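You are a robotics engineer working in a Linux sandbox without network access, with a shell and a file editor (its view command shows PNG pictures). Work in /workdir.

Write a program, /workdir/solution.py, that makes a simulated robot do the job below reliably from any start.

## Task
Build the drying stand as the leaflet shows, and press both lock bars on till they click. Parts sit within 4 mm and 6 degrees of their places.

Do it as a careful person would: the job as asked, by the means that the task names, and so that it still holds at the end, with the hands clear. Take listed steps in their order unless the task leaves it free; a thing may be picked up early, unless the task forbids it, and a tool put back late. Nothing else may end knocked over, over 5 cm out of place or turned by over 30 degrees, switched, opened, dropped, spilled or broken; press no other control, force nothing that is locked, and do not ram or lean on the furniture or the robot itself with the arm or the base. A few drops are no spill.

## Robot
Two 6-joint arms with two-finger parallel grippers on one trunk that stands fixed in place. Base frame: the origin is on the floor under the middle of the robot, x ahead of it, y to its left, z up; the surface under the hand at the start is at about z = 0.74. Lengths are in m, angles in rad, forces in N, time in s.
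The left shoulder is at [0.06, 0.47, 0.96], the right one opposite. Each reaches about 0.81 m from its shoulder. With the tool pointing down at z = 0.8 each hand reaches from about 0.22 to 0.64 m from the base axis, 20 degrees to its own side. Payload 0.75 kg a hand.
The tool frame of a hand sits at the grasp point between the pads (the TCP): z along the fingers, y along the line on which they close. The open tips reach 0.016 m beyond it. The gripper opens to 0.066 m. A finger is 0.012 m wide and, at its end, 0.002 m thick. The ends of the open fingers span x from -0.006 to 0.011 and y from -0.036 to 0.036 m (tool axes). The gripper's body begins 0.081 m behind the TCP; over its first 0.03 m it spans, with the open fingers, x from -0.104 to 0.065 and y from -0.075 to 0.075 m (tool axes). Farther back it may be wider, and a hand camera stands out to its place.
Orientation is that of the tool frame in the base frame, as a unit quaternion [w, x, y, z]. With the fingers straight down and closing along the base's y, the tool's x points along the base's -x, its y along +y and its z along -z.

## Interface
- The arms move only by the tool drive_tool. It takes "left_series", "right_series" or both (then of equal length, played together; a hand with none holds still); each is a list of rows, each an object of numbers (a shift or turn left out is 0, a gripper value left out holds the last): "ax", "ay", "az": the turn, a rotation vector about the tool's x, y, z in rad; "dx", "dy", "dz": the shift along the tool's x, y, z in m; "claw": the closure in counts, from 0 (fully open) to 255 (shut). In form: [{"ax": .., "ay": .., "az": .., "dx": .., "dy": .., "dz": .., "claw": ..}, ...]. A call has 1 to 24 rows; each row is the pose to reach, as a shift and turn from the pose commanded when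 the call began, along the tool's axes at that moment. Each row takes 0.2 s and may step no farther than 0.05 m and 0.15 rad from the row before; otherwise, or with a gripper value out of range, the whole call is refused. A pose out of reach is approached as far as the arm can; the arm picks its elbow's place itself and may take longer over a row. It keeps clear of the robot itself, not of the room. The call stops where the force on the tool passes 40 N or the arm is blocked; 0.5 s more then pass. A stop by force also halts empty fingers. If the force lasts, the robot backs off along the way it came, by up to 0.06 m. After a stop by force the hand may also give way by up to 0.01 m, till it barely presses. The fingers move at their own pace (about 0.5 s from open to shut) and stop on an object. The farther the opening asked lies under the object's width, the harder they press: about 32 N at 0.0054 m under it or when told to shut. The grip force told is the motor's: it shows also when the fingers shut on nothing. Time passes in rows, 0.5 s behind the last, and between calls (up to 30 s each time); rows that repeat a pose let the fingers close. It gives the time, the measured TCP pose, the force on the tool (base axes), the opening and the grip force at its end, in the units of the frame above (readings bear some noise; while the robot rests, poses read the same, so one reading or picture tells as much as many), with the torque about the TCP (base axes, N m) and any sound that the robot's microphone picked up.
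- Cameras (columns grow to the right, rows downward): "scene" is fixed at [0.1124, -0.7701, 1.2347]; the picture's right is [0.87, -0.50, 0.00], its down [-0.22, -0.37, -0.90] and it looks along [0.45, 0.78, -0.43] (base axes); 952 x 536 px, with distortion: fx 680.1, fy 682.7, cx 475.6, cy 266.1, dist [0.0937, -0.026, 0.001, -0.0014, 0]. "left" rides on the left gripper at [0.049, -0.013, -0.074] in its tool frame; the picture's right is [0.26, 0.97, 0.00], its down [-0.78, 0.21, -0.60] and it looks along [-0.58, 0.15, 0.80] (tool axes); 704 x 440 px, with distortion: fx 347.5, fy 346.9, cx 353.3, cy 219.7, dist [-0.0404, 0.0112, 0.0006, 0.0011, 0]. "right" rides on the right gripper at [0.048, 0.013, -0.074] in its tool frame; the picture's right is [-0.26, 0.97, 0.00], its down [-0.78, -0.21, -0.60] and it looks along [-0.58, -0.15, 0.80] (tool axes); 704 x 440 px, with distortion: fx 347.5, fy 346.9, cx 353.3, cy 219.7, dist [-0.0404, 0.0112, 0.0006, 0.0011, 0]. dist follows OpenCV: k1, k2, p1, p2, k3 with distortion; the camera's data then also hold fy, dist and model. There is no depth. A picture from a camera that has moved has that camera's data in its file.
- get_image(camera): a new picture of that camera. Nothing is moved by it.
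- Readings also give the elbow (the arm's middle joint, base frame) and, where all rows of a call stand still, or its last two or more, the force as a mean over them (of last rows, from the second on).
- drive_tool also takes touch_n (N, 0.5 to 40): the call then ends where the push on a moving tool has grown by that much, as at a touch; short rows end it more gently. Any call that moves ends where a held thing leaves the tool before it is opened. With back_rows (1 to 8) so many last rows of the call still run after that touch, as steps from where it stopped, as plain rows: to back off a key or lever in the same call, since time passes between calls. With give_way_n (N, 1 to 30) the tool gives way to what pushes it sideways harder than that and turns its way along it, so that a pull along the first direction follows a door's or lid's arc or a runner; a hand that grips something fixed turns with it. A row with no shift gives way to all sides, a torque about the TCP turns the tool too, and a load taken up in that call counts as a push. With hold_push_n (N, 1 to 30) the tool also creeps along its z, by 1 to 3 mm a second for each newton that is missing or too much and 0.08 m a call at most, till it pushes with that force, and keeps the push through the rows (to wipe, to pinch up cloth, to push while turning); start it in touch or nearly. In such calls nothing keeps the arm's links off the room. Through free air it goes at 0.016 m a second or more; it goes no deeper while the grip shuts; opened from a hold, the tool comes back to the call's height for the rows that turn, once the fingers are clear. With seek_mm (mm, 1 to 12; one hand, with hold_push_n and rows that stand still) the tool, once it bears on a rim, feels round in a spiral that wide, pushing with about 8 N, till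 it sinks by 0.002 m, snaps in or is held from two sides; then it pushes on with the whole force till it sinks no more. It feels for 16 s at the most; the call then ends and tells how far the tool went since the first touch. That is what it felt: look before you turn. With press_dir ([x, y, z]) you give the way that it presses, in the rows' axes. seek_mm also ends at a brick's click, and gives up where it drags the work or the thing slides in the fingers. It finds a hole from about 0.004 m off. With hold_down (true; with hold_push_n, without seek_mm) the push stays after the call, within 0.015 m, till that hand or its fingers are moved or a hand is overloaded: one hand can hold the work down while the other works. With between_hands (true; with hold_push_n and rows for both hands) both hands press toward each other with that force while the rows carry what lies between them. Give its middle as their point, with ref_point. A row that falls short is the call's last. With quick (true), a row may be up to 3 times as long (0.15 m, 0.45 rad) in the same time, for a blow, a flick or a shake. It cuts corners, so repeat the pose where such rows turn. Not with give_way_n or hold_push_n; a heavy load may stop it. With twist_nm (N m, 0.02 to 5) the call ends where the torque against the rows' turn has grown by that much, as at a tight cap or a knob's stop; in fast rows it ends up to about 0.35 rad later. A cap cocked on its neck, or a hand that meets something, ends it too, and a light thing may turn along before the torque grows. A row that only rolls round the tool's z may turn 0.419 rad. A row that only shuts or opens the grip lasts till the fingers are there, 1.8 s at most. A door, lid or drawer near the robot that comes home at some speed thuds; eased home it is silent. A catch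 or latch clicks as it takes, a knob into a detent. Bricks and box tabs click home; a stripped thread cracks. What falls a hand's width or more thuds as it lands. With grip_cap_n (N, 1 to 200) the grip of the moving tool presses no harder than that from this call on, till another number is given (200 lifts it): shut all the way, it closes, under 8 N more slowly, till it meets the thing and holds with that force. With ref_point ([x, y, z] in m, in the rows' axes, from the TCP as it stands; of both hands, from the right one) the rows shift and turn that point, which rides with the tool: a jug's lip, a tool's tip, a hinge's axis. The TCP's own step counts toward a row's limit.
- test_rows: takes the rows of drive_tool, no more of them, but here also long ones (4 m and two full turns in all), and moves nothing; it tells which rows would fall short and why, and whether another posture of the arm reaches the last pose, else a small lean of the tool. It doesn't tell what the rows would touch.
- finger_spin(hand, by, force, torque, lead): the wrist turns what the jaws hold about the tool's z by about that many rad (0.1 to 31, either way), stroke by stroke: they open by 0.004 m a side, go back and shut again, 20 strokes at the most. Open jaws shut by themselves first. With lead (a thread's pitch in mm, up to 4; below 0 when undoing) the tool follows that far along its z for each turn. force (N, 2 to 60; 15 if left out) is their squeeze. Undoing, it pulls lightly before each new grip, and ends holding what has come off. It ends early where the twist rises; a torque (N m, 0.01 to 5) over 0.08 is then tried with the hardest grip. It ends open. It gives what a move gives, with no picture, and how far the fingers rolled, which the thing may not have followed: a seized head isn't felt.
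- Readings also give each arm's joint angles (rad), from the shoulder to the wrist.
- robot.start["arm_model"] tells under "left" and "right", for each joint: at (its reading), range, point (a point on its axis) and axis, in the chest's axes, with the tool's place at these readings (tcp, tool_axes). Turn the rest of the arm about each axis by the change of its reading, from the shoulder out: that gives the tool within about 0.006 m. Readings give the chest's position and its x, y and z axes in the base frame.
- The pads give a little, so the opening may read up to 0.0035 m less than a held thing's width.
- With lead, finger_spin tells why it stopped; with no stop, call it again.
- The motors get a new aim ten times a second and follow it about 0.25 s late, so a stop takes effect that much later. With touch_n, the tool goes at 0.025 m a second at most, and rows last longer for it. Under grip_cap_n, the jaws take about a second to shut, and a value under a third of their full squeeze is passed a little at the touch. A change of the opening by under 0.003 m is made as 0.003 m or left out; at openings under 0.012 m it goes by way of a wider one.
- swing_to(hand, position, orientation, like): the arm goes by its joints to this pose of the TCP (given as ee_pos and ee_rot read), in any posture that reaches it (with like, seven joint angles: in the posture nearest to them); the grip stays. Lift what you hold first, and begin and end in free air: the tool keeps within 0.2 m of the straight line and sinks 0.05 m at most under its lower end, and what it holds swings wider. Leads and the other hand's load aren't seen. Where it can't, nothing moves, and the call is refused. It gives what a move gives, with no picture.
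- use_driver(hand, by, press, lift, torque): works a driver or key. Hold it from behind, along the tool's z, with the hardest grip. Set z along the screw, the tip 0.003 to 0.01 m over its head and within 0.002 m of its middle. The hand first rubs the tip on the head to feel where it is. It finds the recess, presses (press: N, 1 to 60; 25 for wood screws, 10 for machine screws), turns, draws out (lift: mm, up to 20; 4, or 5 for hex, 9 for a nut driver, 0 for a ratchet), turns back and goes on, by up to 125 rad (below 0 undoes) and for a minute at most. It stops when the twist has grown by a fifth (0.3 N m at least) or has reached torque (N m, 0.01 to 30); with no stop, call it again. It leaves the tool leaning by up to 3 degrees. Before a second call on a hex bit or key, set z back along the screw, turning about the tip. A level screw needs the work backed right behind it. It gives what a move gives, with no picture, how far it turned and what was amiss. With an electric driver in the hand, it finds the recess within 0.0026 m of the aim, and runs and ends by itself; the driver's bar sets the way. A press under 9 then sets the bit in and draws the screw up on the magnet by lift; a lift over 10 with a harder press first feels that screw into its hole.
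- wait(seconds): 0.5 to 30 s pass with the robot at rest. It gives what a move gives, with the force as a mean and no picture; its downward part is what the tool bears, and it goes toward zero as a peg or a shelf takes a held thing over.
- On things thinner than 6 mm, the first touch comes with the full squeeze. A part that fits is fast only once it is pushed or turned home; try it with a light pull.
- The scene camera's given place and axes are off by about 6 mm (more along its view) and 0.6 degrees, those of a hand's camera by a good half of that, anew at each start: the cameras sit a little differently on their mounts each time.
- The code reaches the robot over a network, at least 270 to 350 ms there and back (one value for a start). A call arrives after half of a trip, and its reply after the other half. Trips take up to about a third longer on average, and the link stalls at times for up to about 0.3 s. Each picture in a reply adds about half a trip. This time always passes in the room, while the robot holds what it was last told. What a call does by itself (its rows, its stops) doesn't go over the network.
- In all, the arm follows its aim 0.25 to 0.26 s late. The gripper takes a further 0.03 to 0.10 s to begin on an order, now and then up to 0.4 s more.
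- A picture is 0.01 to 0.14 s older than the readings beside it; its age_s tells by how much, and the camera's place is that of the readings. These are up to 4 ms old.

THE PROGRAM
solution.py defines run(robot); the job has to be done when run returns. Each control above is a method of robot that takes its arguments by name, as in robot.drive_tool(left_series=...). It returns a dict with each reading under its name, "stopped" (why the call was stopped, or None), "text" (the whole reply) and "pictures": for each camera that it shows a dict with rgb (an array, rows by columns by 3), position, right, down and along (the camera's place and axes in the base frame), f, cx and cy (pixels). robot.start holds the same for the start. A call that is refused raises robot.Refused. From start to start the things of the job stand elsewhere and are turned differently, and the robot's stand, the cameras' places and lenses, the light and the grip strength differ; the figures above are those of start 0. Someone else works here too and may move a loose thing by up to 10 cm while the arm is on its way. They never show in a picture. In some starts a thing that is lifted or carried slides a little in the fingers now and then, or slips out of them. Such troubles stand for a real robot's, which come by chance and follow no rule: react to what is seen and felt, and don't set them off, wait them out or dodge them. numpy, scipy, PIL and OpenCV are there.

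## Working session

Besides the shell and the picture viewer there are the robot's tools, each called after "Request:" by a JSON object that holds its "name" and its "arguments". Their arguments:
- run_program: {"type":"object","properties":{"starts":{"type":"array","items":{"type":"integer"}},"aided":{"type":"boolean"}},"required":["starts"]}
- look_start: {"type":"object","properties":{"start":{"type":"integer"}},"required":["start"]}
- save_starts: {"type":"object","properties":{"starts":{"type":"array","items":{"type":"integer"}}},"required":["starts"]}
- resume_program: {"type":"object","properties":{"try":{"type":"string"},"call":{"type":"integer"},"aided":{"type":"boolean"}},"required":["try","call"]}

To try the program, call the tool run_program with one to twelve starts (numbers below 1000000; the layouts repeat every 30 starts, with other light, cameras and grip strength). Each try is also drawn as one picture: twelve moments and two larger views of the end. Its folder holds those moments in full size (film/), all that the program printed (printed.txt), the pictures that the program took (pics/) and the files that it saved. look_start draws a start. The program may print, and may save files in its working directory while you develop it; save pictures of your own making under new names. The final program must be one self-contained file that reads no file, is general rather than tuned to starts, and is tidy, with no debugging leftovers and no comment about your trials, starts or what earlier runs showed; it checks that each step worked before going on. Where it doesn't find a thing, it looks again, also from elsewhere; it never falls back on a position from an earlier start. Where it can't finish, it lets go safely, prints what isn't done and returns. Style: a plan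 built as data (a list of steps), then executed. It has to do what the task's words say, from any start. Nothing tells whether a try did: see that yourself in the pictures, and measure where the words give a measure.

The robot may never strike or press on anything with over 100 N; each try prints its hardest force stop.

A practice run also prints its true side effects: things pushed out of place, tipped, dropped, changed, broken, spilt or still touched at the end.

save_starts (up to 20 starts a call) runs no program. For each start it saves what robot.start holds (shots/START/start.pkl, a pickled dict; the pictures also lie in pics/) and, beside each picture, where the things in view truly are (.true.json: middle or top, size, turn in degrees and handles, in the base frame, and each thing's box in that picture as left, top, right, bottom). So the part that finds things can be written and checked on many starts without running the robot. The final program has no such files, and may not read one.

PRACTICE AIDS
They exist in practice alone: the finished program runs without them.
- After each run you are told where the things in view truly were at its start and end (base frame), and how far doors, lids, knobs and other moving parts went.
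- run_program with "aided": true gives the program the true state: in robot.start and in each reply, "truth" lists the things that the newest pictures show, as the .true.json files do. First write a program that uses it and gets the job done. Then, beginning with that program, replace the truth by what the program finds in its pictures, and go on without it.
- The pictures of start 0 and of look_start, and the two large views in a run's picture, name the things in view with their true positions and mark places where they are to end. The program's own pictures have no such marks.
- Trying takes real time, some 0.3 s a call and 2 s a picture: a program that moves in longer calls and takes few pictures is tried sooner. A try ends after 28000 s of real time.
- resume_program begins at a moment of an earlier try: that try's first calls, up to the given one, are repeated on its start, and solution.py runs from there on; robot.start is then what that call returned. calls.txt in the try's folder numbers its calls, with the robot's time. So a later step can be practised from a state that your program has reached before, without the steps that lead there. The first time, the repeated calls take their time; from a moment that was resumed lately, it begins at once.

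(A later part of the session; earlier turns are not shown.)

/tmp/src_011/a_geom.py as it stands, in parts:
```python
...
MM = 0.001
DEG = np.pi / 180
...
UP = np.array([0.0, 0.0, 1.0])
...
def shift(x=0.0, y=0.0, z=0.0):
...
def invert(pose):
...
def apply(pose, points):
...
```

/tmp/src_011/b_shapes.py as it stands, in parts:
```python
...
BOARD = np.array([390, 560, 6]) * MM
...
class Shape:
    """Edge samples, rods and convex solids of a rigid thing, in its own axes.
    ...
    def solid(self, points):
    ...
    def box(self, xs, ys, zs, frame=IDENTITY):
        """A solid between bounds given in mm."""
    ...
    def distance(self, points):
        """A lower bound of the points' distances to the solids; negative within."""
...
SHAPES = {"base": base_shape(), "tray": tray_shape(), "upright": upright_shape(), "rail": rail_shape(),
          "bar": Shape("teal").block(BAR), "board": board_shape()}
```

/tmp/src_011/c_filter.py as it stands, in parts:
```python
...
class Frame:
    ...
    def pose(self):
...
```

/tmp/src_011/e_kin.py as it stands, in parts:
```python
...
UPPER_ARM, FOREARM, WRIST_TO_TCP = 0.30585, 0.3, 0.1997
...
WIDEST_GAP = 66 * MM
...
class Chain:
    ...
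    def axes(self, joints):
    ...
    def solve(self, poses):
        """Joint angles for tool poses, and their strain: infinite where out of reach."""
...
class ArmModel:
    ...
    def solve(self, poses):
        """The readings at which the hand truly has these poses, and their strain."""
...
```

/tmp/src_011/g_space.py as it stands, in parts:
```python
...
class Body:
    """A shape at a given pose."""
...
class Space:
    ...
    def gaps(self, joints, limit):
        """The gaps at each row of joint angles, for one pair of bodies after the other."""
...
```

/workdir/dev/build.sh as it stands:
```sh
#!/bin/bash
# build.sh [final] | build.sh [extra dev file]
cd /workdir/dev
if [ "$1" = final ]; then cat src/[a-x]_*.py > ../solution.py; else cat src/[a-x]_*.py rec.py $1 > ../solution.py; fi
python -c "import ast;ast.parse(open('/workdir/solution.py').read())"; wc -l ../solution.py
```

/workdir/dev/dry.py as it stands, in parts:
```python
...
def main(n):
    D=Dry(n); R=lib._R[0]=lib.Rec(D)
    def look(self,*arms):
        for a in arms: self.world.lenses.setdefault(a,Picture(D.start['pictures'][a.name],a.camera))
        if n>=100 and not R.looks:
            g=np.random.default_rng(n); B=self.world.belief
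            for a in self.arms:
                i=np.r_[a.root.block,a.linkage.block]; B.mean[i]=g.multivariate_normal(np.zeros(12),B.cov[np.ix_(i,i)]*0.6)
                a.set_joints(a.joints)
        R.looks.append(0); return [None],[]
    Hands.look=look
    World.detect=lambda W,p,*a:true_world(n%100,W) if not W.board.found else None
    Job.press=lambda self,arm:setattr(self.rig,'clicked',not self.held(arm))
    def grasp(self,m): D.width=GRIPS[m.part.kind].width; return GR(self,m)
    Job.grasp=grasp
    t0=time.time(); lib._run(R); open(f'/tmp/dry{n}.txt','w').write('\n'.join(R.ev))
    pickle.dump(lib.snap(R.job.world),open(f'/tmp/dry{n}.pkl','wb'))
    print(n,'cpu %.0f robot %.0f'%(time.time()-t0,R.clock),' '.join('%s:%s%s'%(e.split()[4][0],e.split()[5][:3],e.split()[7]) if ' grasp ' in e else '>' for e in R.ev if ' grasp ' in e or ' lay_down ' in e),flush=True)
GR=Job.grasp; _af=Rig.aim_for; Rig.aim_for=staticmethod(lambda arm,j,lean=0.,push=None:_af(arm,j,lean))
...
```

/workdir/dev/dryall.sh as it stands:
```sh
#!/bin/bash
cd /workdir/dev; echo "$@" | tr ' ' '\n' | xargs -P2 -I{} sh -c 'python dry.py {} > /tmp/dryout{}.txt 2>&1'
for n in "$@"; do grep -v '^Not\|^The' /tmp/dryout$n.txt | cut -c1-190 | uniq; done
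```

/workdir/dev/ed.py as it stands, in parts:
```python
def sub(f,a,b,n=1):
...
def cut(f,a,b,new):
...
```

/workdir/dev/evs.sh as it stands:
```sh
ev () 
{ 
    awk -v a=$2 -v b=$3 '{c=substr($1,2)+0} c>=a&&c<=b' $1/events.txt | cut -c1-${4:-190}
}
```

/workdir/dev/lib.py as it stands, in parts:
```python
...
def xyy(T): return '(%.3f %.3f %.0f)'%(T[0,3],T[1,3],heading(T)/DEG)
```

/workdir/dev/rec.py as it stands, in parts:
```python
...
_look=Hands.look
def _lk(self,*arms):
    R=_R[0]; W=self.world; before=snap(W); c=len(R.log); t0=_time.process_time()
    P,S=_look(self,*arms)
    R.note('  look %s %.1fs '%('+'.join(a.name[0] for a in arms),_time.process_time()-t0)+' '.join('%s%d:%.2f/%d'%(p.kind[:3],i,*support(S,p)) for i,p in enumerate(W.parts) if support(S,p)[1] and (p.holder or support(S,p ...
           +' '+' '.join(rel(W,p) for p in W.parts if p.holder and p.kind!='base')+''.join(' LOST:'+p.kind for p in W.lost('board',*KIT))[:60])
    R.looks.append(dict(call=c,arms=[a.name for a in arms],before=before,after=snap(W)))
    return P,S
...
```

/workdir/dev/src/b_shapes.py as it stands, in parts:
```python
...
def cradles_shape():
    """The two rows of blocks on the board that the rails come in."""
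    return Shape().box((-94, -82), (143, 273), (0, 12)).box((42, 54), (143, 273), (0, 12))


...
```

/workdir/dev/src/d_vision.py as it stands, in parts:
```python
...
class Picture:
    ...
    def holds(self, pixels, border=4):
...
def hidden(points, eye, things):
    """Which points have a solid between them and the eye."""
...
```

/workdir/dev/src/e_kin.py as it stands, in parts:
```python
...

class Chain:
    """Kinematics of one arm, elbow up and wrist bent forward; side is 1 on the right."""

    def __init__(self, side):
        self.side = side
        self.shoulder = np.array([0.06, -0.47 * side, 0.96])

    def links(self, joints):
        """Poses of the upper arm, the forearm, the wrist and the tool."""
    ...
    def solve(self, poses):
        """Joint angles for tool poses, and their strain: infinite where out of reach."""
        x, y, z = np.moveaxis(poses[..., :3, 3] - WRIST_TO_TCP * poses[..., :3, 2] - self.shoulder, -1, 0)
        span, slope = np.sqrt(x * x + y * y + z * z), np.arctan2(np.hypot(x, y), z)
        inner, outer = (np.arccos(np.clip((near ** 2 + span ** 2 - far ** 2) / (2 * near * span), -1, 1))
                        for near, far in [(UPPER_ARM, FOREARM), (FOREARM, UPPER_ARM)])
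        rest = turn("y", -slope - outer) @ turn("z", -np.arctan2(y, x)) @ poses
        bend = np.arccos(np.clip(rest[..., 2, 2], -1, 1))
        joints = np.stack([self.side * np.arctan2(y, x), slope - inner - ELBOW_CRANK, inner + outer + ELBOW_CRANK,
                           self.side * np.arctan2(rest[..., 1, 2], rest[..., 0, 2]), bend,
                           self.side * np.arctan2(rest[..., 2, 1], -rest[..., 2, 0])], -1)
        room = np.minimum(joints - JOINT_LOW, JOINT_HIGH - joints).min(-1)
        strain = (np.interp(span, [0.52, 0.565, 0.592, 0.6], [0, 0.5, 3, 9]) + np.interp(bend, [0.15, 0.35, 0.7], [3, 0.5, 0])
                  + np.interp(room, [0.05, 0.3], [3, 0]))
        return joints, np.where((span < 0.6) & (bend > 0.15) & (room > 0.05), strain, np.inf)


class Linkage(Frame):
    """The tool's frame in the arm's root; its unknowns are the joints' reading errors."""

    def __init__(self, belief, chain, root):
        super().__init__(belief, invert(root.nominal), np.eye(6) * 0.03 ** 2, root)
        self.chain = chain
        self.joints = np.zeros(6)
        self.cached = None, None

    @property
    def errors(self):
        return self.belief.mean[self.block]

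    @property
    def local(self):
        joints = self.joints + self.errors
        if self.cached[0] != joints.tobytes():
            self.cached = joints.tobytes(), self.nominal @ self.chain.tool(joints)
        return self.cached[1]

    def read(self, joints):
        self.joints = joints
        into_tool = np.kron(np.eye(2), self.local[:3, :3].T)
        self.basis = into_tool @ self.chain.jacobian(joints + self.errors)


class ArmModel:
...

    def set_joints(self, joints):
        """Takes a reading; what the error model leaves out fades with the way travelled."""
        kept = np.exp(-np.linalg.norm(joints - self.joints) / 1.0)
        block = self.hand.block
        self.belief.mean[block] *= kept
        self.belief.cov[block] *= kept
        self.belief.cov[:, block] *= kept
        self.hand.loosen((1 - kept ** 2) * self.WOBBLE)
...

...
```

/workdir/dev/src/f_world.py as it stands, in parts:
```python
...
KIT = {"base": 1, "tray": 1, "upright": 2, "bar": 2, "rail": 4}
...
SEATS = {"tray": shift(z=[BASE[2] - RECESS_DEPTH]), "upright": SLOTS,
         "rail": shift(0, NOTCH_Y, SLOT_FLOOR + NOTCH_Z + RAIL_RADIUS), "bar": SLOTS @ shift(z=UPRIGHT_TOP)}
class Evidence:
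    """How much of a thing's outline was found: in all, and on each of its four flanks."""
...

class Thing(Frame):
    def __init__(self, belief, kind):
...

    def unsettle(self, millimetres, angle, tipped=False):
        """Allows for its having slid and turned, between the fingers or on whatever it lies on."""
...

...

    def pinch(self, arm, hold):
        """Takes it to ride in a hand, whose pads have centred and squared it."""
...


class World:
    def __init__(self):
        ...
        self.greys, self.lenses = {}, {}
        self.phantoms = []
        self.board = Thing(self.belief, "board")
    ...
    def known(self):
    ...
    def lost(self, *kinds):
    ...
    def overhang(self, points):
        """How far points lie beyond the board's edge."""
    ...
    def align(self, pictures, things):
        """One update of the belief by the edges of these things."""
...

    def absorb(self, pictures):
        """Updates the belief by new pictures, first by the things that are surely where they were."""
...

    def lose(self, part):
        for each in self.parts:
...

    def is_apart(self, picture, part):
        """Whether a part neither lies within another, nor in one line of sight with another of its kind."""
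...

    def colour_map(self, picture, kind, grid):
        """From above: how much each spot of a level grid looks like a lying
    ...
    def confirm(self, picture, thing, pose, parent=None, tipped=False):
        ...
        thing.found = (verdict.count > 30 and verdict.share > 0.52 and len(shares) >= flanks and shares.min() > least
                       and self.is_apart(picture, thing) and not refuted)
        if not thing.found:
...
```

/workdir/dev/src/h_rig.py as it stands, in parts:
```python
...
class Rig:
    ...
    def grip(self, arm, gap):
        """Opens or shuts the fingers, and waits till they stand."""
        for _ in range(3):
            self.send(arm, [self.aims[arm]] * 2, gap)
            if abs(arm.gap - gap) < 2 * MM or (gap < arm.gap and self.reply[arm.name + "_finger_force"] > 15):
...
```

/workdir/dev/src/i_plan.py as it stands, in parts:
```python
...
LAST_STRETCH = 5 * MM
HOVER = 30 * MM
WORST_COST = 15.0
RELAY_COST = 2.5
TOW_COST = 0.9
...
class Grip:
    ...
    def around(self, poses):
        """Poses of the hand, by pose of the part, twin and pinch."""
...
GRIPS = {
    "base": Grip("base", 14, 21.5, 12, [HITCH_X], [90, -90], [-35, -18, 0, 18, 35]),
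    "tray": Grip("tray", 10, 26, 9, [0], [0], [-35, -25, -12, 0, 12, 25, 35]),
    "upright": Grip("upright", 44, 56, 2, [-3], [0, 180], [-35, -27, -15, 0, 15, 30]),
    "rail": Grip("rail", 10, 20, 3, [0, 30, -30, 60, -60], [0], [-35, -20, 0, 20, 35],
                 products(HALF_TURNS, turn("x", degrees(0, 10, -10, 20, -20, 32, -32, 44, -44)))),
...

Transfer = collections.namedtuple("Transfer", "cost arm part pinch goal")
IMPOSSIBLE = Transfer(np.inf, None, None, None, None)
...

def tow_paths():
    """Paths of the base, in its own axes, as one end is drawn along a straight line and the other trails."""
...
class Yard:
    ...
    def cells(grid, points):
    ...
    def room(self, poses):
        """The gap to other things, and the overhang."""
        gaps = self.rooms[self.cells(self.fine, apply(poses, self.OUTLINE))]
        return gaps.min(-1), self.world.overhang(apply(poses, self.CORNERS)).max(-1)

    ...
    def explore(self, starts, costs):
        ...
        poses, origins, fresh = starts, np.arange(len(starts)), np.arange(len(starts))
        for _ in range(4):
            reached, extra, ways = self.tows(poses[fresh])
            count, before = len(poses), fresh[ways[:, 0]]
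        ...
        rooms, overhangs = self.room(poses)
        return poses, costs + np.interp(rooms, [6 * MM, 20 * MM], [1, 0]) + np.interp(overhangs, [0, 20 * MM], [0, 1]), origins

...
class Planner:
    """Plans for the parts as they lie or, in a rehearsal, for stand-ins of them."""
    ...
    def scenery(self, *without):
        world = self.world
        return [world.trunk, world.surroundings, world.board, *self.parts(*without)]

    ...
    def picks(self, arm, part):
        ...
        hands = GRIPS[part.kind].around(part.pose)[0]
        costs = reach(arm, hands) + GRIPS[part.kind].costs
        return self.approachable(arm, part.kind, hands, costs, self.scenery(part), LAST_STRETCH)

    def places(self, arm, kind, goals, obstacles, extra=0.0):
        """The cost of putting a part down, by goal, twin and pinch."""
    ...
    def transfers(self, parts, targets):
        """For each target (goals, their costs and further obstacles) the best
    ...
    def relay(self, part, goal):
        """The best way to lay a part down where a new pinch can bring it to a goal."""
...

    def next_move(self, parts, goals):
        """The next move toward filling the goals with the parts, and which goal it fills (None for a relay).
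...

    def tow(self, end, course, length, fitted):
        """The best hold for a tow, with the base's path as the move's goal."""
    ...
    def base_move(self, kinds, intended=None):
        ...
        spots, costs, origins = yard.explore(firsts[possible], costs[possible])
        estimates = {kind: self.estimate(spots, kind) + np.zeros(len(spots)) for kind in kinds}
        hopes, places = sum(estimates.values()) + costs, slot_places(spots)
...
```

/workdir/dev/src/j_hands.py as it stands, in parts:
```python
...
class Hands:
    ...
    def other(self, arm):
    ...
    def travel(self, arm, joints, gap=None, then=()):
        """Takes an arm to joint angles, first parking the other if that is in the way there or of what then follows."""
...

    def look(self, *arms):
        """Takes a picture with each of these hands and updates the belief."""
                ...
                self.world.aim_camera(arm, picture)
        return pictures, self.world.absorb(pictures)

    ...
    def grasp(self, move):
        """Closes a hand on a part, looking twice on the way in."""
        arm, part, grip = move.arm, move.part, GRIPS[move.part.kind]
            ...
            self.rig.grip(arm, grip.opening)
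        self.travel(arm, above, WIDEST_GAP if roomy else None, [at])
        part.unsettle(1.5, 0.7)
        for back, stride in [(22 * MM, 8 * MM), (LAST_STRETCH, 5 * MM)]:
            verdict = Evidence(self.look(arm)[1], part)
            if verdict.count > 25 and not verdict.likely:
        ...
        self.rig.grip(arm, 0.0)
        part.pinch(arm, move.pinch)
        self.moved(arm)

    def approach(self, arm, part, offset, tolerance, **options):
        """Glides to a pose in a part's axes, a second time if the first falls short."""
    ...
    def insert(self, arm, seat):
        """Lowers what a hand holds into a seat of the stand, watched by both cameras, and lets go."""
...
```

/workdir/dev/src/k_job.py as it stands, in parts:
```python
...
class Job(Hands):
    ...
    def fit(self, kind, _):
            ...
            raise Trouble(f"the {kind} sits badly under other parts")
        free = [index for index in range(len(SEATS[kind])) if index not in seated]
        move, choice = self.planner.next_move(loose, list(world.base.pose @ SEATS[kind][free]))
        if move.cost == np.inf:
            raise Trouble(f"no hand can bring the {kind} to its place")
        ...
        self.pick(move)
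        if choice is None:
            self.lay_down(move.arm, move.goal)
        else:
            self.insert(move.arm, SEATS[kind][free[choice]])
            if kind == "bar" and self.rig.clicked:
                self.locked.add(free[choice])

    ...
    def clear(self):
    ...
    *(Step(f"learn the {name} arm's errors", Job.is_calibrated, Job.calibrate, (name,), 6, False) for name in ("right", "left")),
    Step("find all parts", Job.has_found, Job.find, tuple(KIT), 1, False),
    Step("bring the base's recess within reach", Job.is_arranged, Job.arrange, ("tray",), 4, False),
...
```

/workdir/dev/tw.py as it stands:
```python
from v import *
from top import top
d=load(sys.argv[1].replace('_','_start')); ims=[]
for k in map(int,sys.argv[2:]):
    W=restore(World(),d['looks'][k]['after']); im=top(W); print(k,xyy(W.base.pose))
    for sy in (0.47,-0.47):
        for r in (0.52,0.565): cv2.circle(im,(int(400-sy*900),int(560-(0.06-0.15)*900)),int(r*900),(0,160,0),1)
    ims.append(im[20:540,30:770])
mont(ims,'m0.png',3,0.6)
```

View /workdir/dev/m0.png

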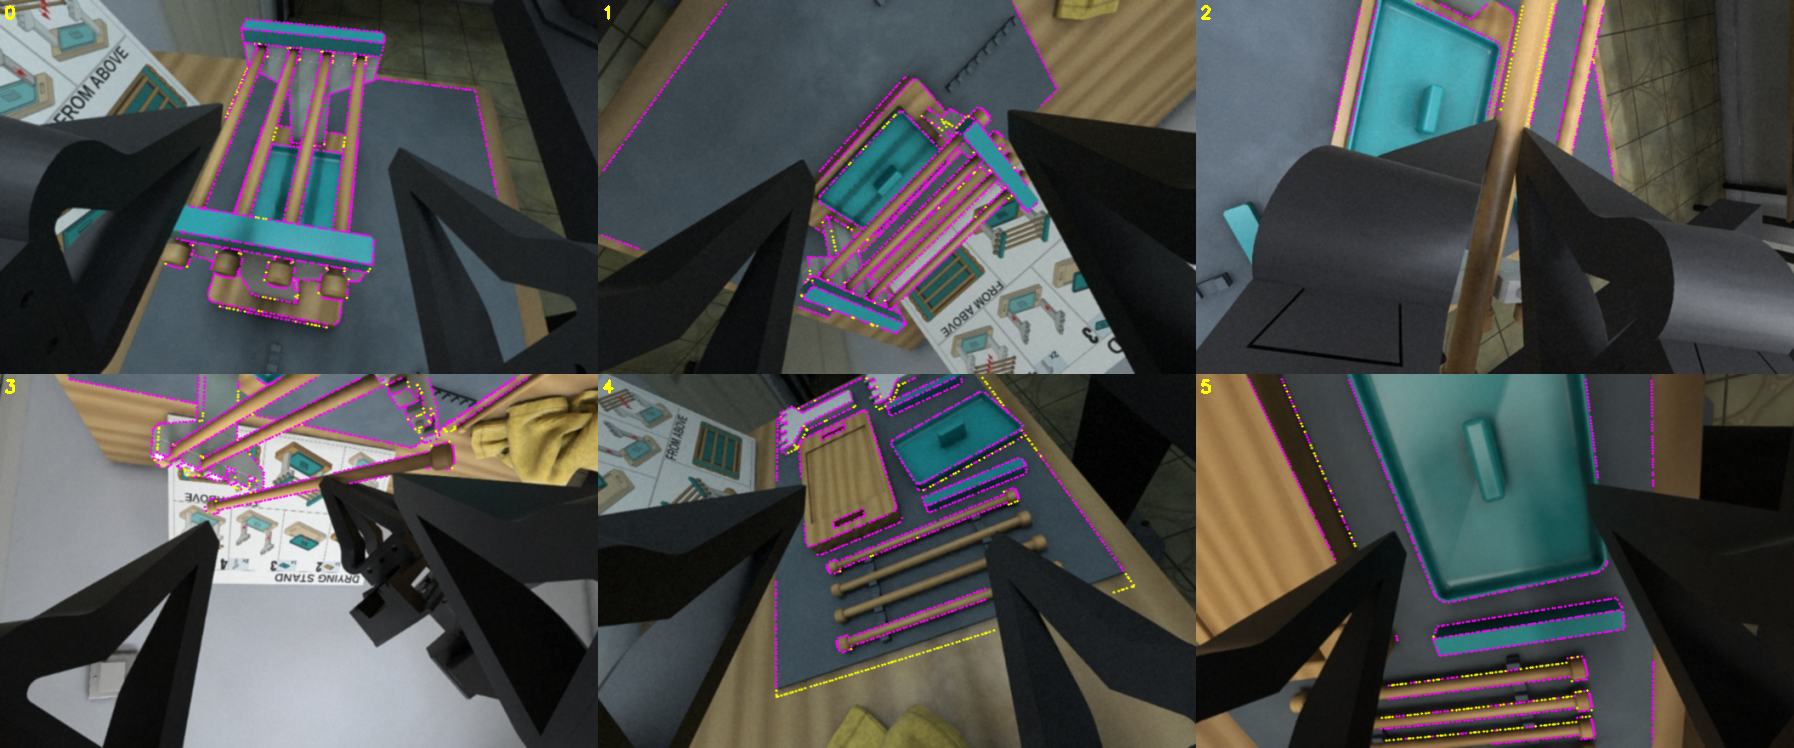

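```bash
cd /workdir/dev; cp -r src /tmp/src_012; cat ed.py; cat > e1.py <<'E'
from ed import *
# perception
cut('f','    def absorb(self, pictures):','    def lose(self, part):','''    def absorb(self, pictures, focus=None):
        """Updates the belief by new pictures, first by the things that are surely where they were."""
        prior, things = self.belief.state, self.known()
        sightings = self.align(pictures, things)
        verdicts = {thing: Evidence(sightings, thing) for thing in things}
        anchored = sum(verdict.count for verdict in verdicts.values() if verdict.sure) > 300
        doubtful = [thing for thing, verdict in verdicts.items()
                    if verdict.count and not verdict.sure and (anchored or thing is not self.board)]
        if doubtful:
            doubtful = [thing for thing in things if thing in doubtful or thing.parent in doubtful]
            self.belief.state = prior
            sightings = self.align(pictures, [thing for thing in things if thing not in doubtful])
            for thing in doubtful:
                if thing.found:
                    sightings += self.reconsider(pictures, thing, 0.05 if thing is focus or thing.holder else 0.25)
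        for first, second in itertools.combinations(self.known(), 2):
            if first.kind == second.kind and not (first.parent or second.parent) and lies_within(first, second):
                self.lose(first if second is focus else second)
        return sightings

    def reconsider(self, pictures, thing, lead):
        """Looks for a thing where it was, then nearby, then tipped; a new pose needs a lead
        in the share of the outline found. A part that is clearly not there counts as lost."""
        prior = self.belief.state
        sightings = self.align(pictures, [thing])
        stayed, posterior = Evidence(sightings, thing), self.belief.state
        if not stayed.sure and stayed.count > 40:
            for millimetres, angle, tipped, flanks in [(10, 5, False, 2), (30, 8, False, 3), (8, 6, thing.kind in SEATS, 3)]:
                self.belief.state = prior
                thing.unsettle(millimetres, angle, tipped)
                nearby = self.align(pictures, [thing])
                moved = Evidence(nearby, thing)
                better = moved.sure and moved.share > stayed.share + lead and moved.count > 40
                if better and (moved.counts >= 4).sum() >= flanks and self.is_possible(pictures[0], thing):
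                    return nearby
        if stayed.likely or thing.holder:
            self.belief.state = posterior
            return sightings
        self.belief.state = prior
        if stayed.absent and thing is not self.board:
            self.lose(thing)
        return sightings

''')
cut('f','    def is_apart(self','    def colour_map(','''    def is_possible(self, picture, thing):
        """Whether a thing lies neither within another, nor in one line of sight with another of its kind."""
        if thing is self.board:
            return True
        others = [other for other in self.parts if other.found and other is not thing]
        corners = apply(thing.pose, thing.shape.vertices)
        floors = self.board.pose[2, 3] - BOARD[2] * (self.overhang(corners) > -10 * MM)
        if (corners[:, 2] < floors - 4 * MM).any() or any(lies_within(thing, other) for other in others):
            return False
        eye, inner = picture.camera.pose[:3, 3], apply(thing.pose, (thing.shape.probes + thing.shape.middle) / 2)
        return hidden(2 * inner - eye, eye, [other for other in others if other.kind == thing.kind]).mean() < 0.6

''')
sub('f','self.is_apart(picture, thing)','self.is_possible(picture, thing)')
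sub('f','''class Thing(Frame):''','''def lies_within(part, other):
    """Whether the core of a part is inside another; the hollow base and tray are left out."""
    core = apply(invert(other.pose) @ part.pose, np.array([solid.mean(0) for solid in part.shape.solids]))
    return {part.kind, other.kind}.isdisjoint(["base", "tray"]) and other.shape.distance(core).min() < 0


class Thing(Frame):''')
sub('f','self.phantoms = []','self.phantoms, self.misses = [], []')
sub('b','return Shape().box((-94, -82)','return Shape(margin=4 * MM).box((-94, -82)')
sub('j','def look(self, *arms):','def look(self, *arms, focus=None):')
sub('j','self.world.absorb(pictures)','self.world.absorb(pictures, focus)')
sub('j','Evidence(self.look(arm)[1], part)','Evidence(self.look(arm, focus=part)[1], part)')
sub('j','''        self.travel(arm, above, WIDEST_GAP if roomy else None, [at])
''','''        self.world.misses.append(planned @ move.pinch)
        self.travel(arm, above, WIDEST_GAP if roomy else None, [at])
''')
sub('j','''        part.pinch(arm, move.pinch)
        self.moved(arm)
''','''        part.pinch(arm, move.pinch)
        self.moved(arm)
        self.world.misses.clear()
''')
sub('j','"""Closes a hand on a part, looking twice on the way in."""','"""Closes a hand on a part, looking twice on the way in. The pinch counts as a miss till it holds."""')
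# kinematics
sub('e','''        strain = (np.interp(span, [0.52, 0.565, 0.592, 0.6], [0, 0.5, 3, 9]) + np.interp(bend, [0.15, 0.35, 0.7], [3, 0.5, 0])
                  + np.interp(room, [0.05, 0.3], [3, 0]))
        return joints, np.where((span < 0.6) & (bend > 0.15) & (room > 0.05), strain, np.inf)
''','''        strain = stretch(span) + np.interp(bend, [0.15, 0.35, 0.7], [3, 0.5, 0]) + np.interp(room, [0.05, 0.3], [3, 0])
        return joints, np.where((bend > 0.15) & (room > 0.05), strain, np.inf)
''')
sub('e','class Chain:','''def stretch(span):
    """The strain of having the wrist this far from the shoulder."""
    return np.interp(span, [0.52, 0.565, 0.592, 0.6], [0, 0.5, 3, 9], right=np.inf)


class Chain:''')
sub('e','''    def set_joints(self, joints):''','''    @property
    def shoulder(self):
        return apply(self.root.pose @ self.linkage.nominal, self.chain.shoulder)

    def set_joints(self, joints):''')
# planner
sub('i','[0, 30, -30, 60, -60]','[0, 40, -40, 65, -65]')
cut('i','Transfer = collections','def tow_paths','''# A part's way in a hand to a goal, which is either the seat with that number or a spot to lay it down at.
Transfer = collections.namedtuple("Transfer", "cost arm part pinch goal seat", defaults=[None] * 5)
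IMPOSSIBLE = Transfer(np.inf)


def cheapest(moves):
    return min(moves, key=lambda move: move.cost, default=IMPOSSIBLE)


def awkwardness(hands):
    """What speaks against a hand's being turned like this."""
    lean = np.arccos(np.clip(-hands[..., 2, 2], -1, 1))
    return np.where(lean < 95 * DEG, 0.5 * lean ** 2 + 2 * hands[..., 2, 1] ** 2 - 0.15 * hands[..., 2, 0], np.inf)


def reach(arm, hands):
    """How hard it is for an arm to have its hand at and above these poses."""
    costs = []
    for poses in batches(hands.reshape(-1, 4, 4)):
        (joints, strain), (raised, raised_strain) = arm.solve(poses), arm.solve(shift(z=HEADROOM) @ poses)
        smooth = np.abs(raised - joints).max(-1) < 0.6
        costs.append(np.where(smooth, np.maximum(strain, 0.5 * raised_strain) + awkwardness(poses), np.inf))
    return np.concatenate(costs).reshape(hands.shape[:-2])


def rough_reach(arm, bases, hands):
    """The same by the arm's stretch alone, by pose of the base and pose of the hand in the base's axes."""
    shoulders, wrists = apply(invert(bases), [arm.shoulder])[:, 0], (hands @ shift(z=-WRIST_TO_TCP))[..., :3, 3]
    spans = [cdist(shoulders, wrists.reshape(-1, 3) + rise * UP) for rise in (0, HEADROOM)]
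    return np.maximum(stretch(spans[0]), 0.5 * stretch(spans[1])).reshape(-1, *hands.shape[:-2]) + awkwardness(hands)


''')
sub('i','HOVER = 30 * MM\n','HOVER = 30 * MM\nHEADROOM = 50 * MM\n')
sub('i','''        gaps = self.rooms[self.cells(self.fine, apply(poses, self.OUTLINE))]
        return gaps.min(-1), self''','''        gaps = [self.rooms[self.cells(self.fine, apply(batch, self.OUTLINE))].min(-1) for batch in batches(poses)]
        return np.concatenate(gaps), self''')
sub('i','for _ in range(4):\n            reached','for _ in range(3):\n            reached')
sub('i','np.interp(rooms, [6 * MM, 20 * MM], [1, 0])','np.interp(rooms, [6 * MM, 30 * MM], [2.5, 0])')
sub('i','return [world.trunk, world.surroundings, world.board, *self.parts(*without)]','''return [world.trunk, world.surroundings, world.board, world.cradles, *self.parts(*without)]

    def after(self, move):
        """A planner for the time after a move, and the stand-in of the part that was moved."""
        stand_in = Body(move.part.shape, move.goal, move.part.kind)
        return Planner(self.world, [*self.parts(move.part), stand_in]), stand_in''')
sub('i','''        costs = reach(arm, hands) + GRIPS[part.kind].costs
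''','''        costs = reach(arm, hands) + GRIPS[part.kind].costs
        for miss in self.world.misses:
            costs += np.interp(np.abs(apply(hands - miss, [(0, 0, 0), (0.02, 0, -0.05)])).max((-1, -2)), [10 * MM, 40 * MM], [1, 0])
''')
cut('i','    def next_move(self','    def tow(self, end','''    def direct(self, parts, seats, index):
        return self.transfers(parts, [(seats[[index]], 0.0, [])])[0]._replace(seat=index)

    def fill(self, parts, seats, index):
        """The best way to bring one of the parts to a seat: directly, or by laying it down first."""
        move = self.direct(parts, seats, index)
        return cheapest([move, *(self.relay(part, seats[index]) for part in parts[:2] if move.cost > RELAY_COST)])

    def next_move(self, parts, seats, seated):
        """The next move toward filling the seats with the parts, where some seats (by number) hold a part already.
        The seat that would be the hardest to fill last is taken first."""
        if parts[0].kind == "upright":
            return self.upright_moves(parts, seats, seated)[0]
        free = [index for index in range(len(seats)) if index not in seated]
        rest = [[Body(parts[0].shape, seats[other]) for other in free if other != index] for index in free]
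        moves = self.transfers(parts, [(seats[[index]], 0.0, bodies) for index, bodies in zip(free * 2, [[]] * len(free) + rest)])
        choice = np.minimum([move.cost for move in moves], WORST_COST).reshape(2, -1).sum(0).argmax()
        return self.fill(parts, seats, free[choice]) if moves[choice].cost > RELAY_COST else moves[choice]._replace(seat=free[choice])

    def upright_moves(self, parts, seats, seated):
        """The first move of the easiest way to stand the uprights up, and the cost of them all.
        An upright may stand in one slot for a while, to go on to the other from there."""
        best, bound = IMPOSSIBLE, np.inf
        for part, index in itertools.product(parts, {0, 1} - set(seated)):
            move = self.fill([part], seats, index) if bound > 1.5 * RELAY_COST else self.direct([part], seats, index)
            total = move.cost
            if total < bound and len(parts) > 1:
                planner, standing = self.after(move._replace(goal=seats[index]))
                rest = planner.upright_moves([other for other in parts if other is not part], seats, {index: standing})[1]
                total += min(rest, 2 * WORST_COST)
            if total < bound:
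                best, bound = move, total
        for index, standing in seated.items():
            move = self.direct([standing], seats, 1 - index) if bound > 1.5 * RELAY_COST else IMPOSSIBLE
            if move.cost + 1 < bound:
                total = move.cost + 1 + self.after(move)[0].fill(parts, seats, index).cost
                if total < bound:
                    best, bound = move, total
        return best, bound

    def rehearse(self, base, kind):
        """The cost of fitting the parts of one kind with the base at a pose and all earlier kinds fitted."""
        earlier = list(SEATS)[:list(SEATS).index(kind)]
        stand = [Body(SHAPES["base"], base), *(Body(SHAPES[each], base @ seat) for each in earlier for seat in SEATS[each])]
        planner = Planner(self.world, stand + [part for part in self.parts() if part.kind not in ["base", *earlier]])
        loose, seats, seated, total = [part for part in self.parts() if part.kind == kind], base @ SEATS[kind], {}, 0.0
        if kind == "upright" and loose:
            return min(planner.upright_moves(loose, seats, seated)[1], 4 * WORST_COST)
        for _ in range(2 * len(loose)):
            move = planner.next_move(loose, seats, seated) if loose else IMPOSSIBLE
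            if move.cost == np.inf:
                break
            planner, stand_in = planner.after(move)
            total += move.cost
            loose.remove(move.part)
            if move.seat is None:
                loose.insert(0, stand_in)
            else:
                seated[move.seat] = stand_in
        return total + 2 * WORST_COST * len(loose)

    def estimate(self, bases, kind):
        """The same by reach alone, for many poses of the base."""
        parts, grip = [part.pose for part in self.parts() if part.kind == kind], GRIPS[kind]
        if not parts:
            return np.zeros(len(bases))
        picks = np.array([reach(arm, grip.around(parts)).min(1) + grip.costs for arm in self.arms])[:, :, None, None]
        totals, orders = [], list(itertools.permutations(range(len(SEATS[kind])), len(parts)))
        for batch in batches(bases, 300):
            places = np.array([rough_reach(arm, batch, grip.around(SEATS[kind])).min(2) for arm in self.arms])[:, None]
            direct = (picks + places).min((0, -1))
            passed_on = np.minimum(direct.min(-1, keepdims=True), 3 * RELAY_COST) if kind == "upright" else RELAY_COST
            table = np.minimum(direct, (np.minimum(picks.min(-1), passed_on) + places.min(-1)).min(0) + RELAY_COST)
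            totals.append(np.min([table[range(len(parts)), :, order].sum(0) for order in orders], 0))
        return np.minimum(np.concatenate(totals), 2 * WORST_COST * len(parts))

''')
sub('i','self.estimate(spots, kind) + np.zeros(len(spots))','self.estimate(spots, kind)')
sub('k','''        free = [index for index in range(len(SEATS[kind])) if index not in seated]
        move, choice = self.planner.next_move(loose, list(world.base.pose @ SEATS[kind][free]))
''','''        move = self.planner.next_move(loose, world.base.pose @ SEATS[kind], seated)
''')
sub('k','if choice is None:','if move.seat is None:')
sub('k','SEATS[kind][free[choice]]','SEATS[kind][move.seat]')
sub('k','self.locked.add(free[choice])','self.locked.add(move.seat)')
sub('k','tuple(KIT), 1, False','tuple(KIT), 3, False')
E
python e1.py; sed -n 1,60p src/a_geom.py
```

```text
def sub(f,a,b,n=1):
    import glob
    p=glob.glob(f'/workdir/dev/src/{f}_*.py')[0] if len(f)==1 else '/workdir/dev/'+f
    s=open(p).read()
    assert s.count(a)>=1,(f,a)
    assert n!=1 or s.count(a)==1,('multi',f,a)
    open(p,'w').write(s.replace(a,b))
def cut(f,a,b,new):
    "replace from marker a up to (not including) marker b"
    import glob
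    p=glob.glob(f'/workdir/dev/src/{f}_*.py')[0]
    s=open(p).read(); assert s.count(a)==1,(f,a,s.count(a))
    i=s.index(a); j=s.index(b,i+1) if b else len(s)
    open(p,'w').write(s[:i]+new+s[j:])
"""Builds the drying stand: tray, two uprights, four rails, two lock bars.

The poses of the parts, the cameras and the arms' reading errors are kept in
one Kalman filter that is fed by matching the parts' outlines to pictures.
The job is a list of steps (PLAN, at the end); each step is looked at before
it is done and checked afterwards.
"""
import collections
import itertools

import cv2
import numpy as np
from scipy.spatial import ConvexHull
from scipy.spatial.transform import Rotation

cv2.setNumThreads(1)

MM = 0.001
DEG = np.pi / 180
TABLE_Z = 0.74
UP = np.array([0.0, 0.0, 1.0])
IDENTITY = np.eye(4)


# --------------------------------------------------------------------------
# Poses (4 x 4 matrices, or stacks of them) and twists (shift, turn)
# --------------------------------------------------------------------------

def shift(x=0.0, y=0.0, z=0.0):
    pose = np.zeros(np.broadcast(x, y, z).shape + (4, 4)) + IDENTITY
    pose[..., 0, 3], pose[..., 1, 3], pose[..., 2, 3] = x, y, z
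    return pose


def turn(axis, angle):
    i, j = {"x": (1, 2), "y": (2, 0), "z": (0, 1)}[axis]
    pose = np.zeros(np.shape(angle) + (4, 4)) + IDENTITY
    pose[..., i, i] = pose[..., j, j] = np.cos(angle)
    pose[..., j, i] = np.sin(angle)
    pose[..., i, j] = -pose[..., j, i]
    return pose


def invert(pose):
    inverse = pose.copy()
    inverse[..., :3, :3] = pose[..., :3, :3].swapaxes(-1, -2)
    inverse[..., :3, 3:] = -inverse[..., :3, :3] @ pose[..., :3, 3:]
    return inverse


def products(*factors):
    """All products of one pose from each factor, as one stack of poses."""
    poses = IDENTITY[None]
    for factor in factors:
        poses = (poses[:, None] @ np.reshape(factor, (-1, 4, 4))).reshape(-1, 4, 4)
    return poses


def degrees(*values):
    return np.radians(np.hstack(values))
```

```bash
cd /workdir/dev; cat > e2.py <<'E'
from ed import *
sub('a','from scipy.spatial.transform','from scipy.spatial.distance import cdist\nfrom scipy.spatial.transform')
sub('a','def degrees(*values):','''def batches(array, size=10000):
    return np.array_split(array, 1 + len(array) // size)


def degrees(*values):''')
sub('rec.py','def _lk(self,*arms):','def _lk(self,*arms,**kw):')
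sub('rec.py','_look(self,*arms)','_look(self,*arms,**kw)')
sub('dry.py','def look(self,*arms):','def look(self,*arms,**kw):')
sub('dry.py',"print(n,'cpu %.0f robot %.0f'%(time.time()-t0,R.clock)","import resource; print(n,'cpu %.0f MB %d robot %.0f'%(time.time()-t0,resource.getrusage(0).ru_maxrss/1024,R.clock),xyy(R.job.world.base.pose)")
E
python e2.py; time ./dryall.sh 13 6 0 17 25 5
```

```text
Traceback (most recent call last):
  File "/workdir/dev/dry.py", line 42, in <module>
    for n in map(int,sys.argv[1:]): main(n)
                                    ~~~~^^^
  File "/workdir/dev/dry.py", line 37, in main
    t0=time.time(); lib._run(R); open(f'/tmp/dry{n}.txt','w').write('\n'.join(R.ev))
                    ~~~~~~~~^^^
  File "/workdir/dev/src/k_job.py", line 170, in run
    current.action(job, *current.arguments)
    ~~~~~~~~~~~~~~^^^^^^^^^^^^^^^^^^^^^^^^^
  File "/workdir/dev/src/k_job.py", line 50, in arrange
    move, self.intended = self.planner.base_move(kinds, self.intended)
                          ~~~~~~~~~~~~~~~~~~~~~~^^^^^^^^^^^^^^^^^^^^^^
  File "/workdir/dev/src/i_plan.py", line 361, in base_move
    firsts, costs, ways = yard.tows(base.pose[None])
                          ~~~~~~~~~^^^^^^^^^^^^^^^^^
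  File "/workdir/dev/src/i_plan.py", line 126, in tows
    least, most = self.room(self.world.base.pose)
                  ~~~~~~~~~^^^^^^^^^^^^^^^^^^^^^^
  File "/workdir/dev/src/i_plan.py", line 117, in room
    return np.concatenate(gaps), self.world.overhang(apply(poses, self.CORNERS)).max(-1)
           ~~~~~~~~~~~~~~^^^^^^
ValueError: zero-dimensional arrays cannot be concatenated
Traceback (most recent call last):
  File "/workdir/dev/dry.py", line 42, in <module>
    for n in map(int,sys.argv[1:]): main(n)
                                    ~~~~^^^
  File "/workdir/dev/dry.py", line 37, in main
    t0=time.time(); lib._run(R); open(f'/tmp/dry{n}.txt','w').write('\n'.join(R.ev))
                    ~~~~~~~~^^^
  File "/workdir/dev/src/k_job.py", line 170, in run
    current.action(job, *current.arguments)
    ~~~~~~~~~~~~~~^^^^^^^^^^^^^^^^^^^^^^^^^
  File "/workdir/dev/src/k_job.py", line 50, in arrange
    move, self.intended = self.planner.base_move(kinds, self.intended)
                          ~~~~~~~~~~~~~~~~~~~~~~^^^^^^^^^^^^^^^^^^^^^^
  File "/workdir/dev/src/i_plan.py", line 361, in base_move
    firsts, costs, ways = yard.tows(base.pose[None])
                          ~~~~~~~~~^^^^^^^^^^^^^^^^^
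  File "/workdir/dev/src/i_plan.py", line 126, in tows
    least, most = self.room(self.world.base.pose)
                  ~~~~~~~~~^^^^^^^^^^^^^^^^^^^^^^
  File "/workdir/dev/src/i_plan.py", line 117, in room
    return np.concatenate(gaps), self.world.overhang(apply(poses, self.CORNERS)).max(-1)
           ~~~~~~~~~~~~~~^^^^^^
ValueError: zero-dimensional arrays cannot be concatenated
Traceback (most recent call last):
  File "/workdir/dev/dry.py", line 42, in <module>
    for n in map(int,sys.argv[1:]): main(n)
                                    ~~~~^^^
  File "/workdir/dev/dry.py", line 37, in main
    t0=time.time(); lib._run(R); open(f'/tmp/dry{n}.txt','w').write('\n'.join(R.ev))
                    ~~~~~~~~^^^
  File "/workdir/dev/src/k_job.py", line 170, in run
    current.action(job, *current.arguments)
    ~~~~~~~~~~~~~~^^^^^^^^^^^^^^^^^^^^^^^^^
  File "/workdir/dev/src/k_job.py", line 50, in arrange
    move, self.intended = self.planner.base_move(kinds, self.intended)
                          ~~~~~~~~~~~~~~~~~~~~~~^^^^^^^^^^^^^^^^^^^^^^
  File "/workdir/dev/src/i_plan.py", line 361, in base_move
    firsts, costs, ways = yard.tows(base.pose[None])
                          ~~~~~~~~~^^^^^^^^^^^^^^^^^
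  File "/workdir/dev/src/i_plan.py", line 126, in tows
    least, most = self.room(self.world.base.pose)
                  ~~~~~~~~~^^^^^^^^^^^^^^^^^^^^^^
  File "/workdir/dev/src/i_plan.py", line 117, in room
    return np.concatenate(gaps), self.world.overhang(apply(poses, self.CORNERS)).max(-1)
           ~~~~~~~~~~~~~~^^^^^^
ValueError: zero-dimensional arrays cannot be concatenated
Traceback (most recent call last):
  File "/workdir/dev/dry.py", line 42, in <module>
    for n in map(int,sys.argv[1:]): main(n)
                                    ~~~~^^^
  File "/workdir/dev/dry.py", line 37, in main
    t0=time.time(); lib._run(R); open(f'/tmp/dry{n}.txt','w').write('\n'.join(R.ev))
                    ~~~~~~~~^^^
  File "/workdir/dev/src/k_job.py", line 170, in run
    current.action(job, *current.arguments)
    ~~~~~~~~~~~~~~^^^^^^^^^^^^^^^^^^^^^^^^^
  File "/workdir/dev/src/k_job.py", line 50, in arrange
    move, self.intended = self.planner.base_move(kinds, self.intended)
                          ~~~~~~~~~~~~~~~~~~~~~~^^^^^^^^^^^^^^^^^^^^^^
  File "/workdir/dev/src/i_plan.py", line 361, in base_move
    firsts, costs, ways = yard.tows(base.pose[None])
                          ~~~~~~~~~^^^^^^^^^^^^^^^^^
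  File "/workdir/dev/src/i_plan.py", line 126, in tows
    least, most = self.room(self.world.base.pose)
                  ~~~~~~~~~^^^^^^^^^^^^^^^^^^^^^^
  File "/workdir/dev/src/i_plan.py", line 117, in room
    return np.concatenate(gaps), self.world.overhang(apply(poses, self.CORNERS)).max(-1)
           ~~~~~~~~~~~~~~^^^^^^
ValueError: zero-dimensional arrays cannot be concatenated
Traceback (most recent call last):
  File "/workdir/dev/dry.py", line 42, in <module>
    for n in map(int,sys.argv[1:]): main(n)
                                    ~~~~^^^
  File "/workdir/dev/dry.py", line 37, in main
    t0=time.time(); lib._run(R); open(f'/tmp/dry{n}.txt','w').write('\n'.join(R.ev))
                    ~~~~~~~~^^^
  File "/workdir/dev/src/k_job.py", line 170, in run
    current.action(job, *current.arguments)
    ~~~~~~~~~~~~~~^^^^^^^^^^^^^^^^^^^^^^^^^
  File "/workdir/dev/src/k_job.py", line 50, in arrange
    move, self.intended = self.planner.base_move(kinds, self.intended)
                          ~~~~~~~~~~~~~~~~~~~~~~^^^^^^^^^^^^^^^^^^^^^^
  File "/workdir/dev/src/i_plan.py", line 361, in base_move
    firsts, costs, ways = yard.tows(base.pose[None])
                          ~~~~~~~~~^^^^^^^^^^^^^^^^^
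  File "/workdir/dev/src/i_plan.py", line 126, in tows
    least, most = self.room(self.world.base.pose)
                  ~~~~~~~~~^^^^^^^^^^^^^^^^^^^^^^
  File "/workdir/dev/src/i_plan.py", line 117, in room
    return np.concatenate(gaps), self.world.overhang(apply(poses, self.CORNERS)).max(-1)
           ~~~~~~~~~~~~~~^^^^^^
ValueError: zero-dimensional arrays cannot be concatenated
Traceback (most recent call last):
  File "/workdir/dev/dry.py", line 42, in <module>
    for n in map(int,sys.argv[1:]): main(n)
                                    ~~~~^^^
  File "/workdir/dev/dry.py", line 37, in main
    t0=time.time(); lib._run(R); open(f'/tmp/dry{n}.txt','w').write('\n'.join(R.ev))
                    ~~~~~~~~^^^
  File "/workdir/dev/src/k_job.py", line 170, in run
    current.action(job, *current.arguments)
    ~~~~~~~~~~~~~~^^^^^^^^^^^^^^^^^^^^^^^^^
  File "/workdir/dev/src/k_job.py", line 50, in arrange
    move, self.intended = self.planner.base_move(kinds, self.intended)
                          ~~~~~~~~~~~~~~~~~~~~~~^^^^^^^^^^^^^^^^^^^^^^
  File "/workdir/dev/src/i_plan.py", line 361, in base_move
    firsts, costs, ways = yard.tows(base.pose[None])
                          ~~~~~~~~~^^^^^^^^^^^^^^^^^
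  File "/workdir/dev/src/i_plan.py", line 126, in tows
    least, most = self.room(self.world.base.pose)
                  ~~~~~~~~~^^^^^^^^^^^^^^^^^^^^^^
  File "/workdir/dev/src/i_plan.py", line 117, in room
    return np.concatenate(gaps), self.world.overhang(apply(poses, self.CORNERS)).max(-1)
           ~~~~~~~~~~~~~~^^^^^^
ValueError: zero-dimensional arrays cannot be concatenated
real	0m19.125s
user	0m34.355s
sys	0m3.176s
```

```bash
cd /workdir/dev; python - <<'E'
from ed import *
sub('i','self.room(self.world.base.pose)','self.room(self.world.base.pose[None])')
sub('dryall.sh','| uniq; done','| uniq | tail -4; done')
E
time ./dryall.sh 13 6 0 17 25 5
```

```text
  File "/workdir/dev/src/a_geom.py", line 81, in apply
    return (rows[:, :3] @ points.T + rows[:, 3:]).reshape(*pose.shape[:-2], 3, len(points)).swapaxes(-1, -2)
                          ^^^^^^^^
AttributeError: 'list' object has no attribute 'T'
  File "/workdir/dev/src/a_geom.py", line 81, in apply
    return (rows[:, :3] @ points.T + rows[:, 3:]).reshape(*pose.shape[:-2], 3, len(points)).swapaxes(-1, -2)
                          ^^^^^^^^
AttributeError: 'list' object has no attribute 'T'
  File "/workdir/dev/src/a_geom.py", line 81, in apply
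    return (rows[:, :3] @ points.T + rows[:, 3:]).reshape(*pose.shape[:-2], 3, len(points)).swapaxes(-1, -2)
                          ^^^^^^^^
AttributeError: 'list' object has no attribute 'T'
  File "/workdir/dev/src/a_geom.py", line 81, in apply
    return (rows[:, :3] @ points.T + rows[:, 3:]).reshape(*pose.shape[:-2], 3, len(points)).swapaxes(-1, -2)
                          ^^^^^^^^
AttributeError: 'list' object has no attribute 'T'
  File "/workdir/dev/src/a_geom.py", line 81, in apply
    return (rows[:, :3] @ points.T + rows[:, 3:]).reshape(*pose.shape[:-2], 3, len(points)).swapaxes(-1, -2)
                          ^^^^^^^^
AttributeError: 'list' object has no attribute 'T'
  File "/workdir/dev/src/a_geom.py", line 81, in apply
    return (rows[:, :3] @ points.T + rows[:, 3:]).reshape(*pose.shape[:-2], 3, len(points)).swapaxes(-1, -2)
                          ^^^^^^^^
AttributeError: 'list' object has no attribute 'T'
real	0m21.647s
user	0m38.823s
sys	0m3.601s
```

```bash
cd /workdir/dev; sed -n 66,135p src/a_geom.py; python - <<'E'
from ed import *
sub('a','rows[:, :3] @ points.T','rows[:, :3] @ np.transpose(points)')
E
time ./dryall.sh 13 6 0 17 25 5
```

```text
def from_twist(twist):
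    pose = shift(*twist[:3])
    pose[:3, :3] = cv2.Rodrigues(np.array(twist[3:], float))[0]
    return pose


def to_twist(pose):
    return np.r_[pose[:3, 3], cv2.Rodrigues(pose[:3, :3].copy())[0].ravel()]


def apply(pose, points):
    if pose.ndim > 2:
        rows = pose[..., :3, :].reshape(-1, 4)
        return (rows[:, :3] @ points.T + rows[:, 3:]).reshape(*pose.shape[:-2], 3, len(points)).swapaxes(-1, -2)
    return np.asarray(points, float) @ pose[:3, :3].T + pose[:3, 3]


def adjoint(pose):
    """Maps a twist in the pose's own axes to one about the world's origin."""
    out = np.zeros((6, 6))
    out[:3, :3] = out[3:, 3:] = pose[:3, :3]
    out[:3, 3:] = np.cross(pose[:3, 3], pose[:3, :3].T).T
    return out


def between(start, end, share):
    return start @ from_twist(share * to_twist(invert(start) @ end))


def apart(one, other):
    """Distance and angle between two poses."""
    twist = to_twist(invert(one) @ other)
    return np.linalg.norm(twist[:3]), np.linalg.norm(twist[3:])


def heading(pose, axis=0):
    return np.arctan2(pose[1, axis], pose[0, axis])


def wrap(angle):
    return (angle + np.pi) % (2 * np.pi) - np.pi


def unit(vectors):
    return vectors / (np.linalg.norm(vectors, axis=-1, keepdims=True) + 1e-12)


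def dot(one, other):
    return (one * other).sum(-1)


def step(value):
    return 0.5 + 0.5 * np.tanh(0.5 * value)


def spread(shifts, turns):
    """Covariance of a twist from its deviations in mm and degrees."""
    return np.diag(np.r_[np.ones(3) * shifts * MM, np.ones(3) * turns * DEG] ** 2)


def own_axes(pose, covariance):
    """A twist's covariance, given along the world's axes, along the pose's."""
    both = np.kron(np.eye(2), pose[:3, :3])
    return both.T @ covariance @ both


13 cpu 52 MB 298 robot 634 (0.447 0.059 1) l:tra2.2 l:bas12.3 r:upr1.4 l:upr1.4 r:upr3.7 > r:upr1.3 l:rai0.4 l:rai0.2 l:rai0.1 l:rai0.1 l:bar2.2 r:bar0.6
6 cpu 119 MB 303 robot 617 (0.450 -0.010 168) r:tra2.5 r:bas11.1 l:bas8.5 r:upr3.1 r:upr2.1 > r:upr0.9 l:rai0.9 l:rai0.6 l:rai0.4 l:rai0.4 r:bar0.8 r:bar0.4
0 cpu 41 MB 305 robot 590 (0.540 -0.082 -110) r:tra4.6 r:bas21.7 r:bas19.2 r:upr1.7 r:upr3.2 > r:upr0.7 r:rai3.3 l:rai3.4 l:rai2.1 l:rai1.5 l:bar1.7 r:bar0.4
17 cpu 20 MB 291 robot 549 (0.483 -0.040 -90) r:tra0.6 r:upr0.7 r:upr2.4 > l:upr0.6 l:rai1.5 l:rai1.0 l:rai0.8 l:rai0.7 l:bar1.1 r:bar0.5
25 cpu 96 MB 300 robot 691 (0.456 0.024 -166) l:tra1.1 l:bas13.3 l:bas10.6 r:upr2.8 r:upr2.1 > r:upr0.7 l:rai0.8 l:rai0.5 l:rai0.3 l:rai0.1 l:bar2.5 > l:bar0.9 r:bar0.5
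5 cpu 61 MB 299 robot 615 (0.448 -0.095 -3) r:bas2.7 r:tra0.6 r:bas13.4 r:bas10.1 r:upr0.7 r:upr2.1 > r:upr0.7 l:rai2.5 l:rai1.5 l:rai1.1 l:rai0.8 r:bar1.2 r:bar0.7
real	3m30.861s
user	5m55.498s
sys	0m31.721s
```

```bash
cd /workdir/dev; ./build.sh
```

```text
2345 ../solution.py
```

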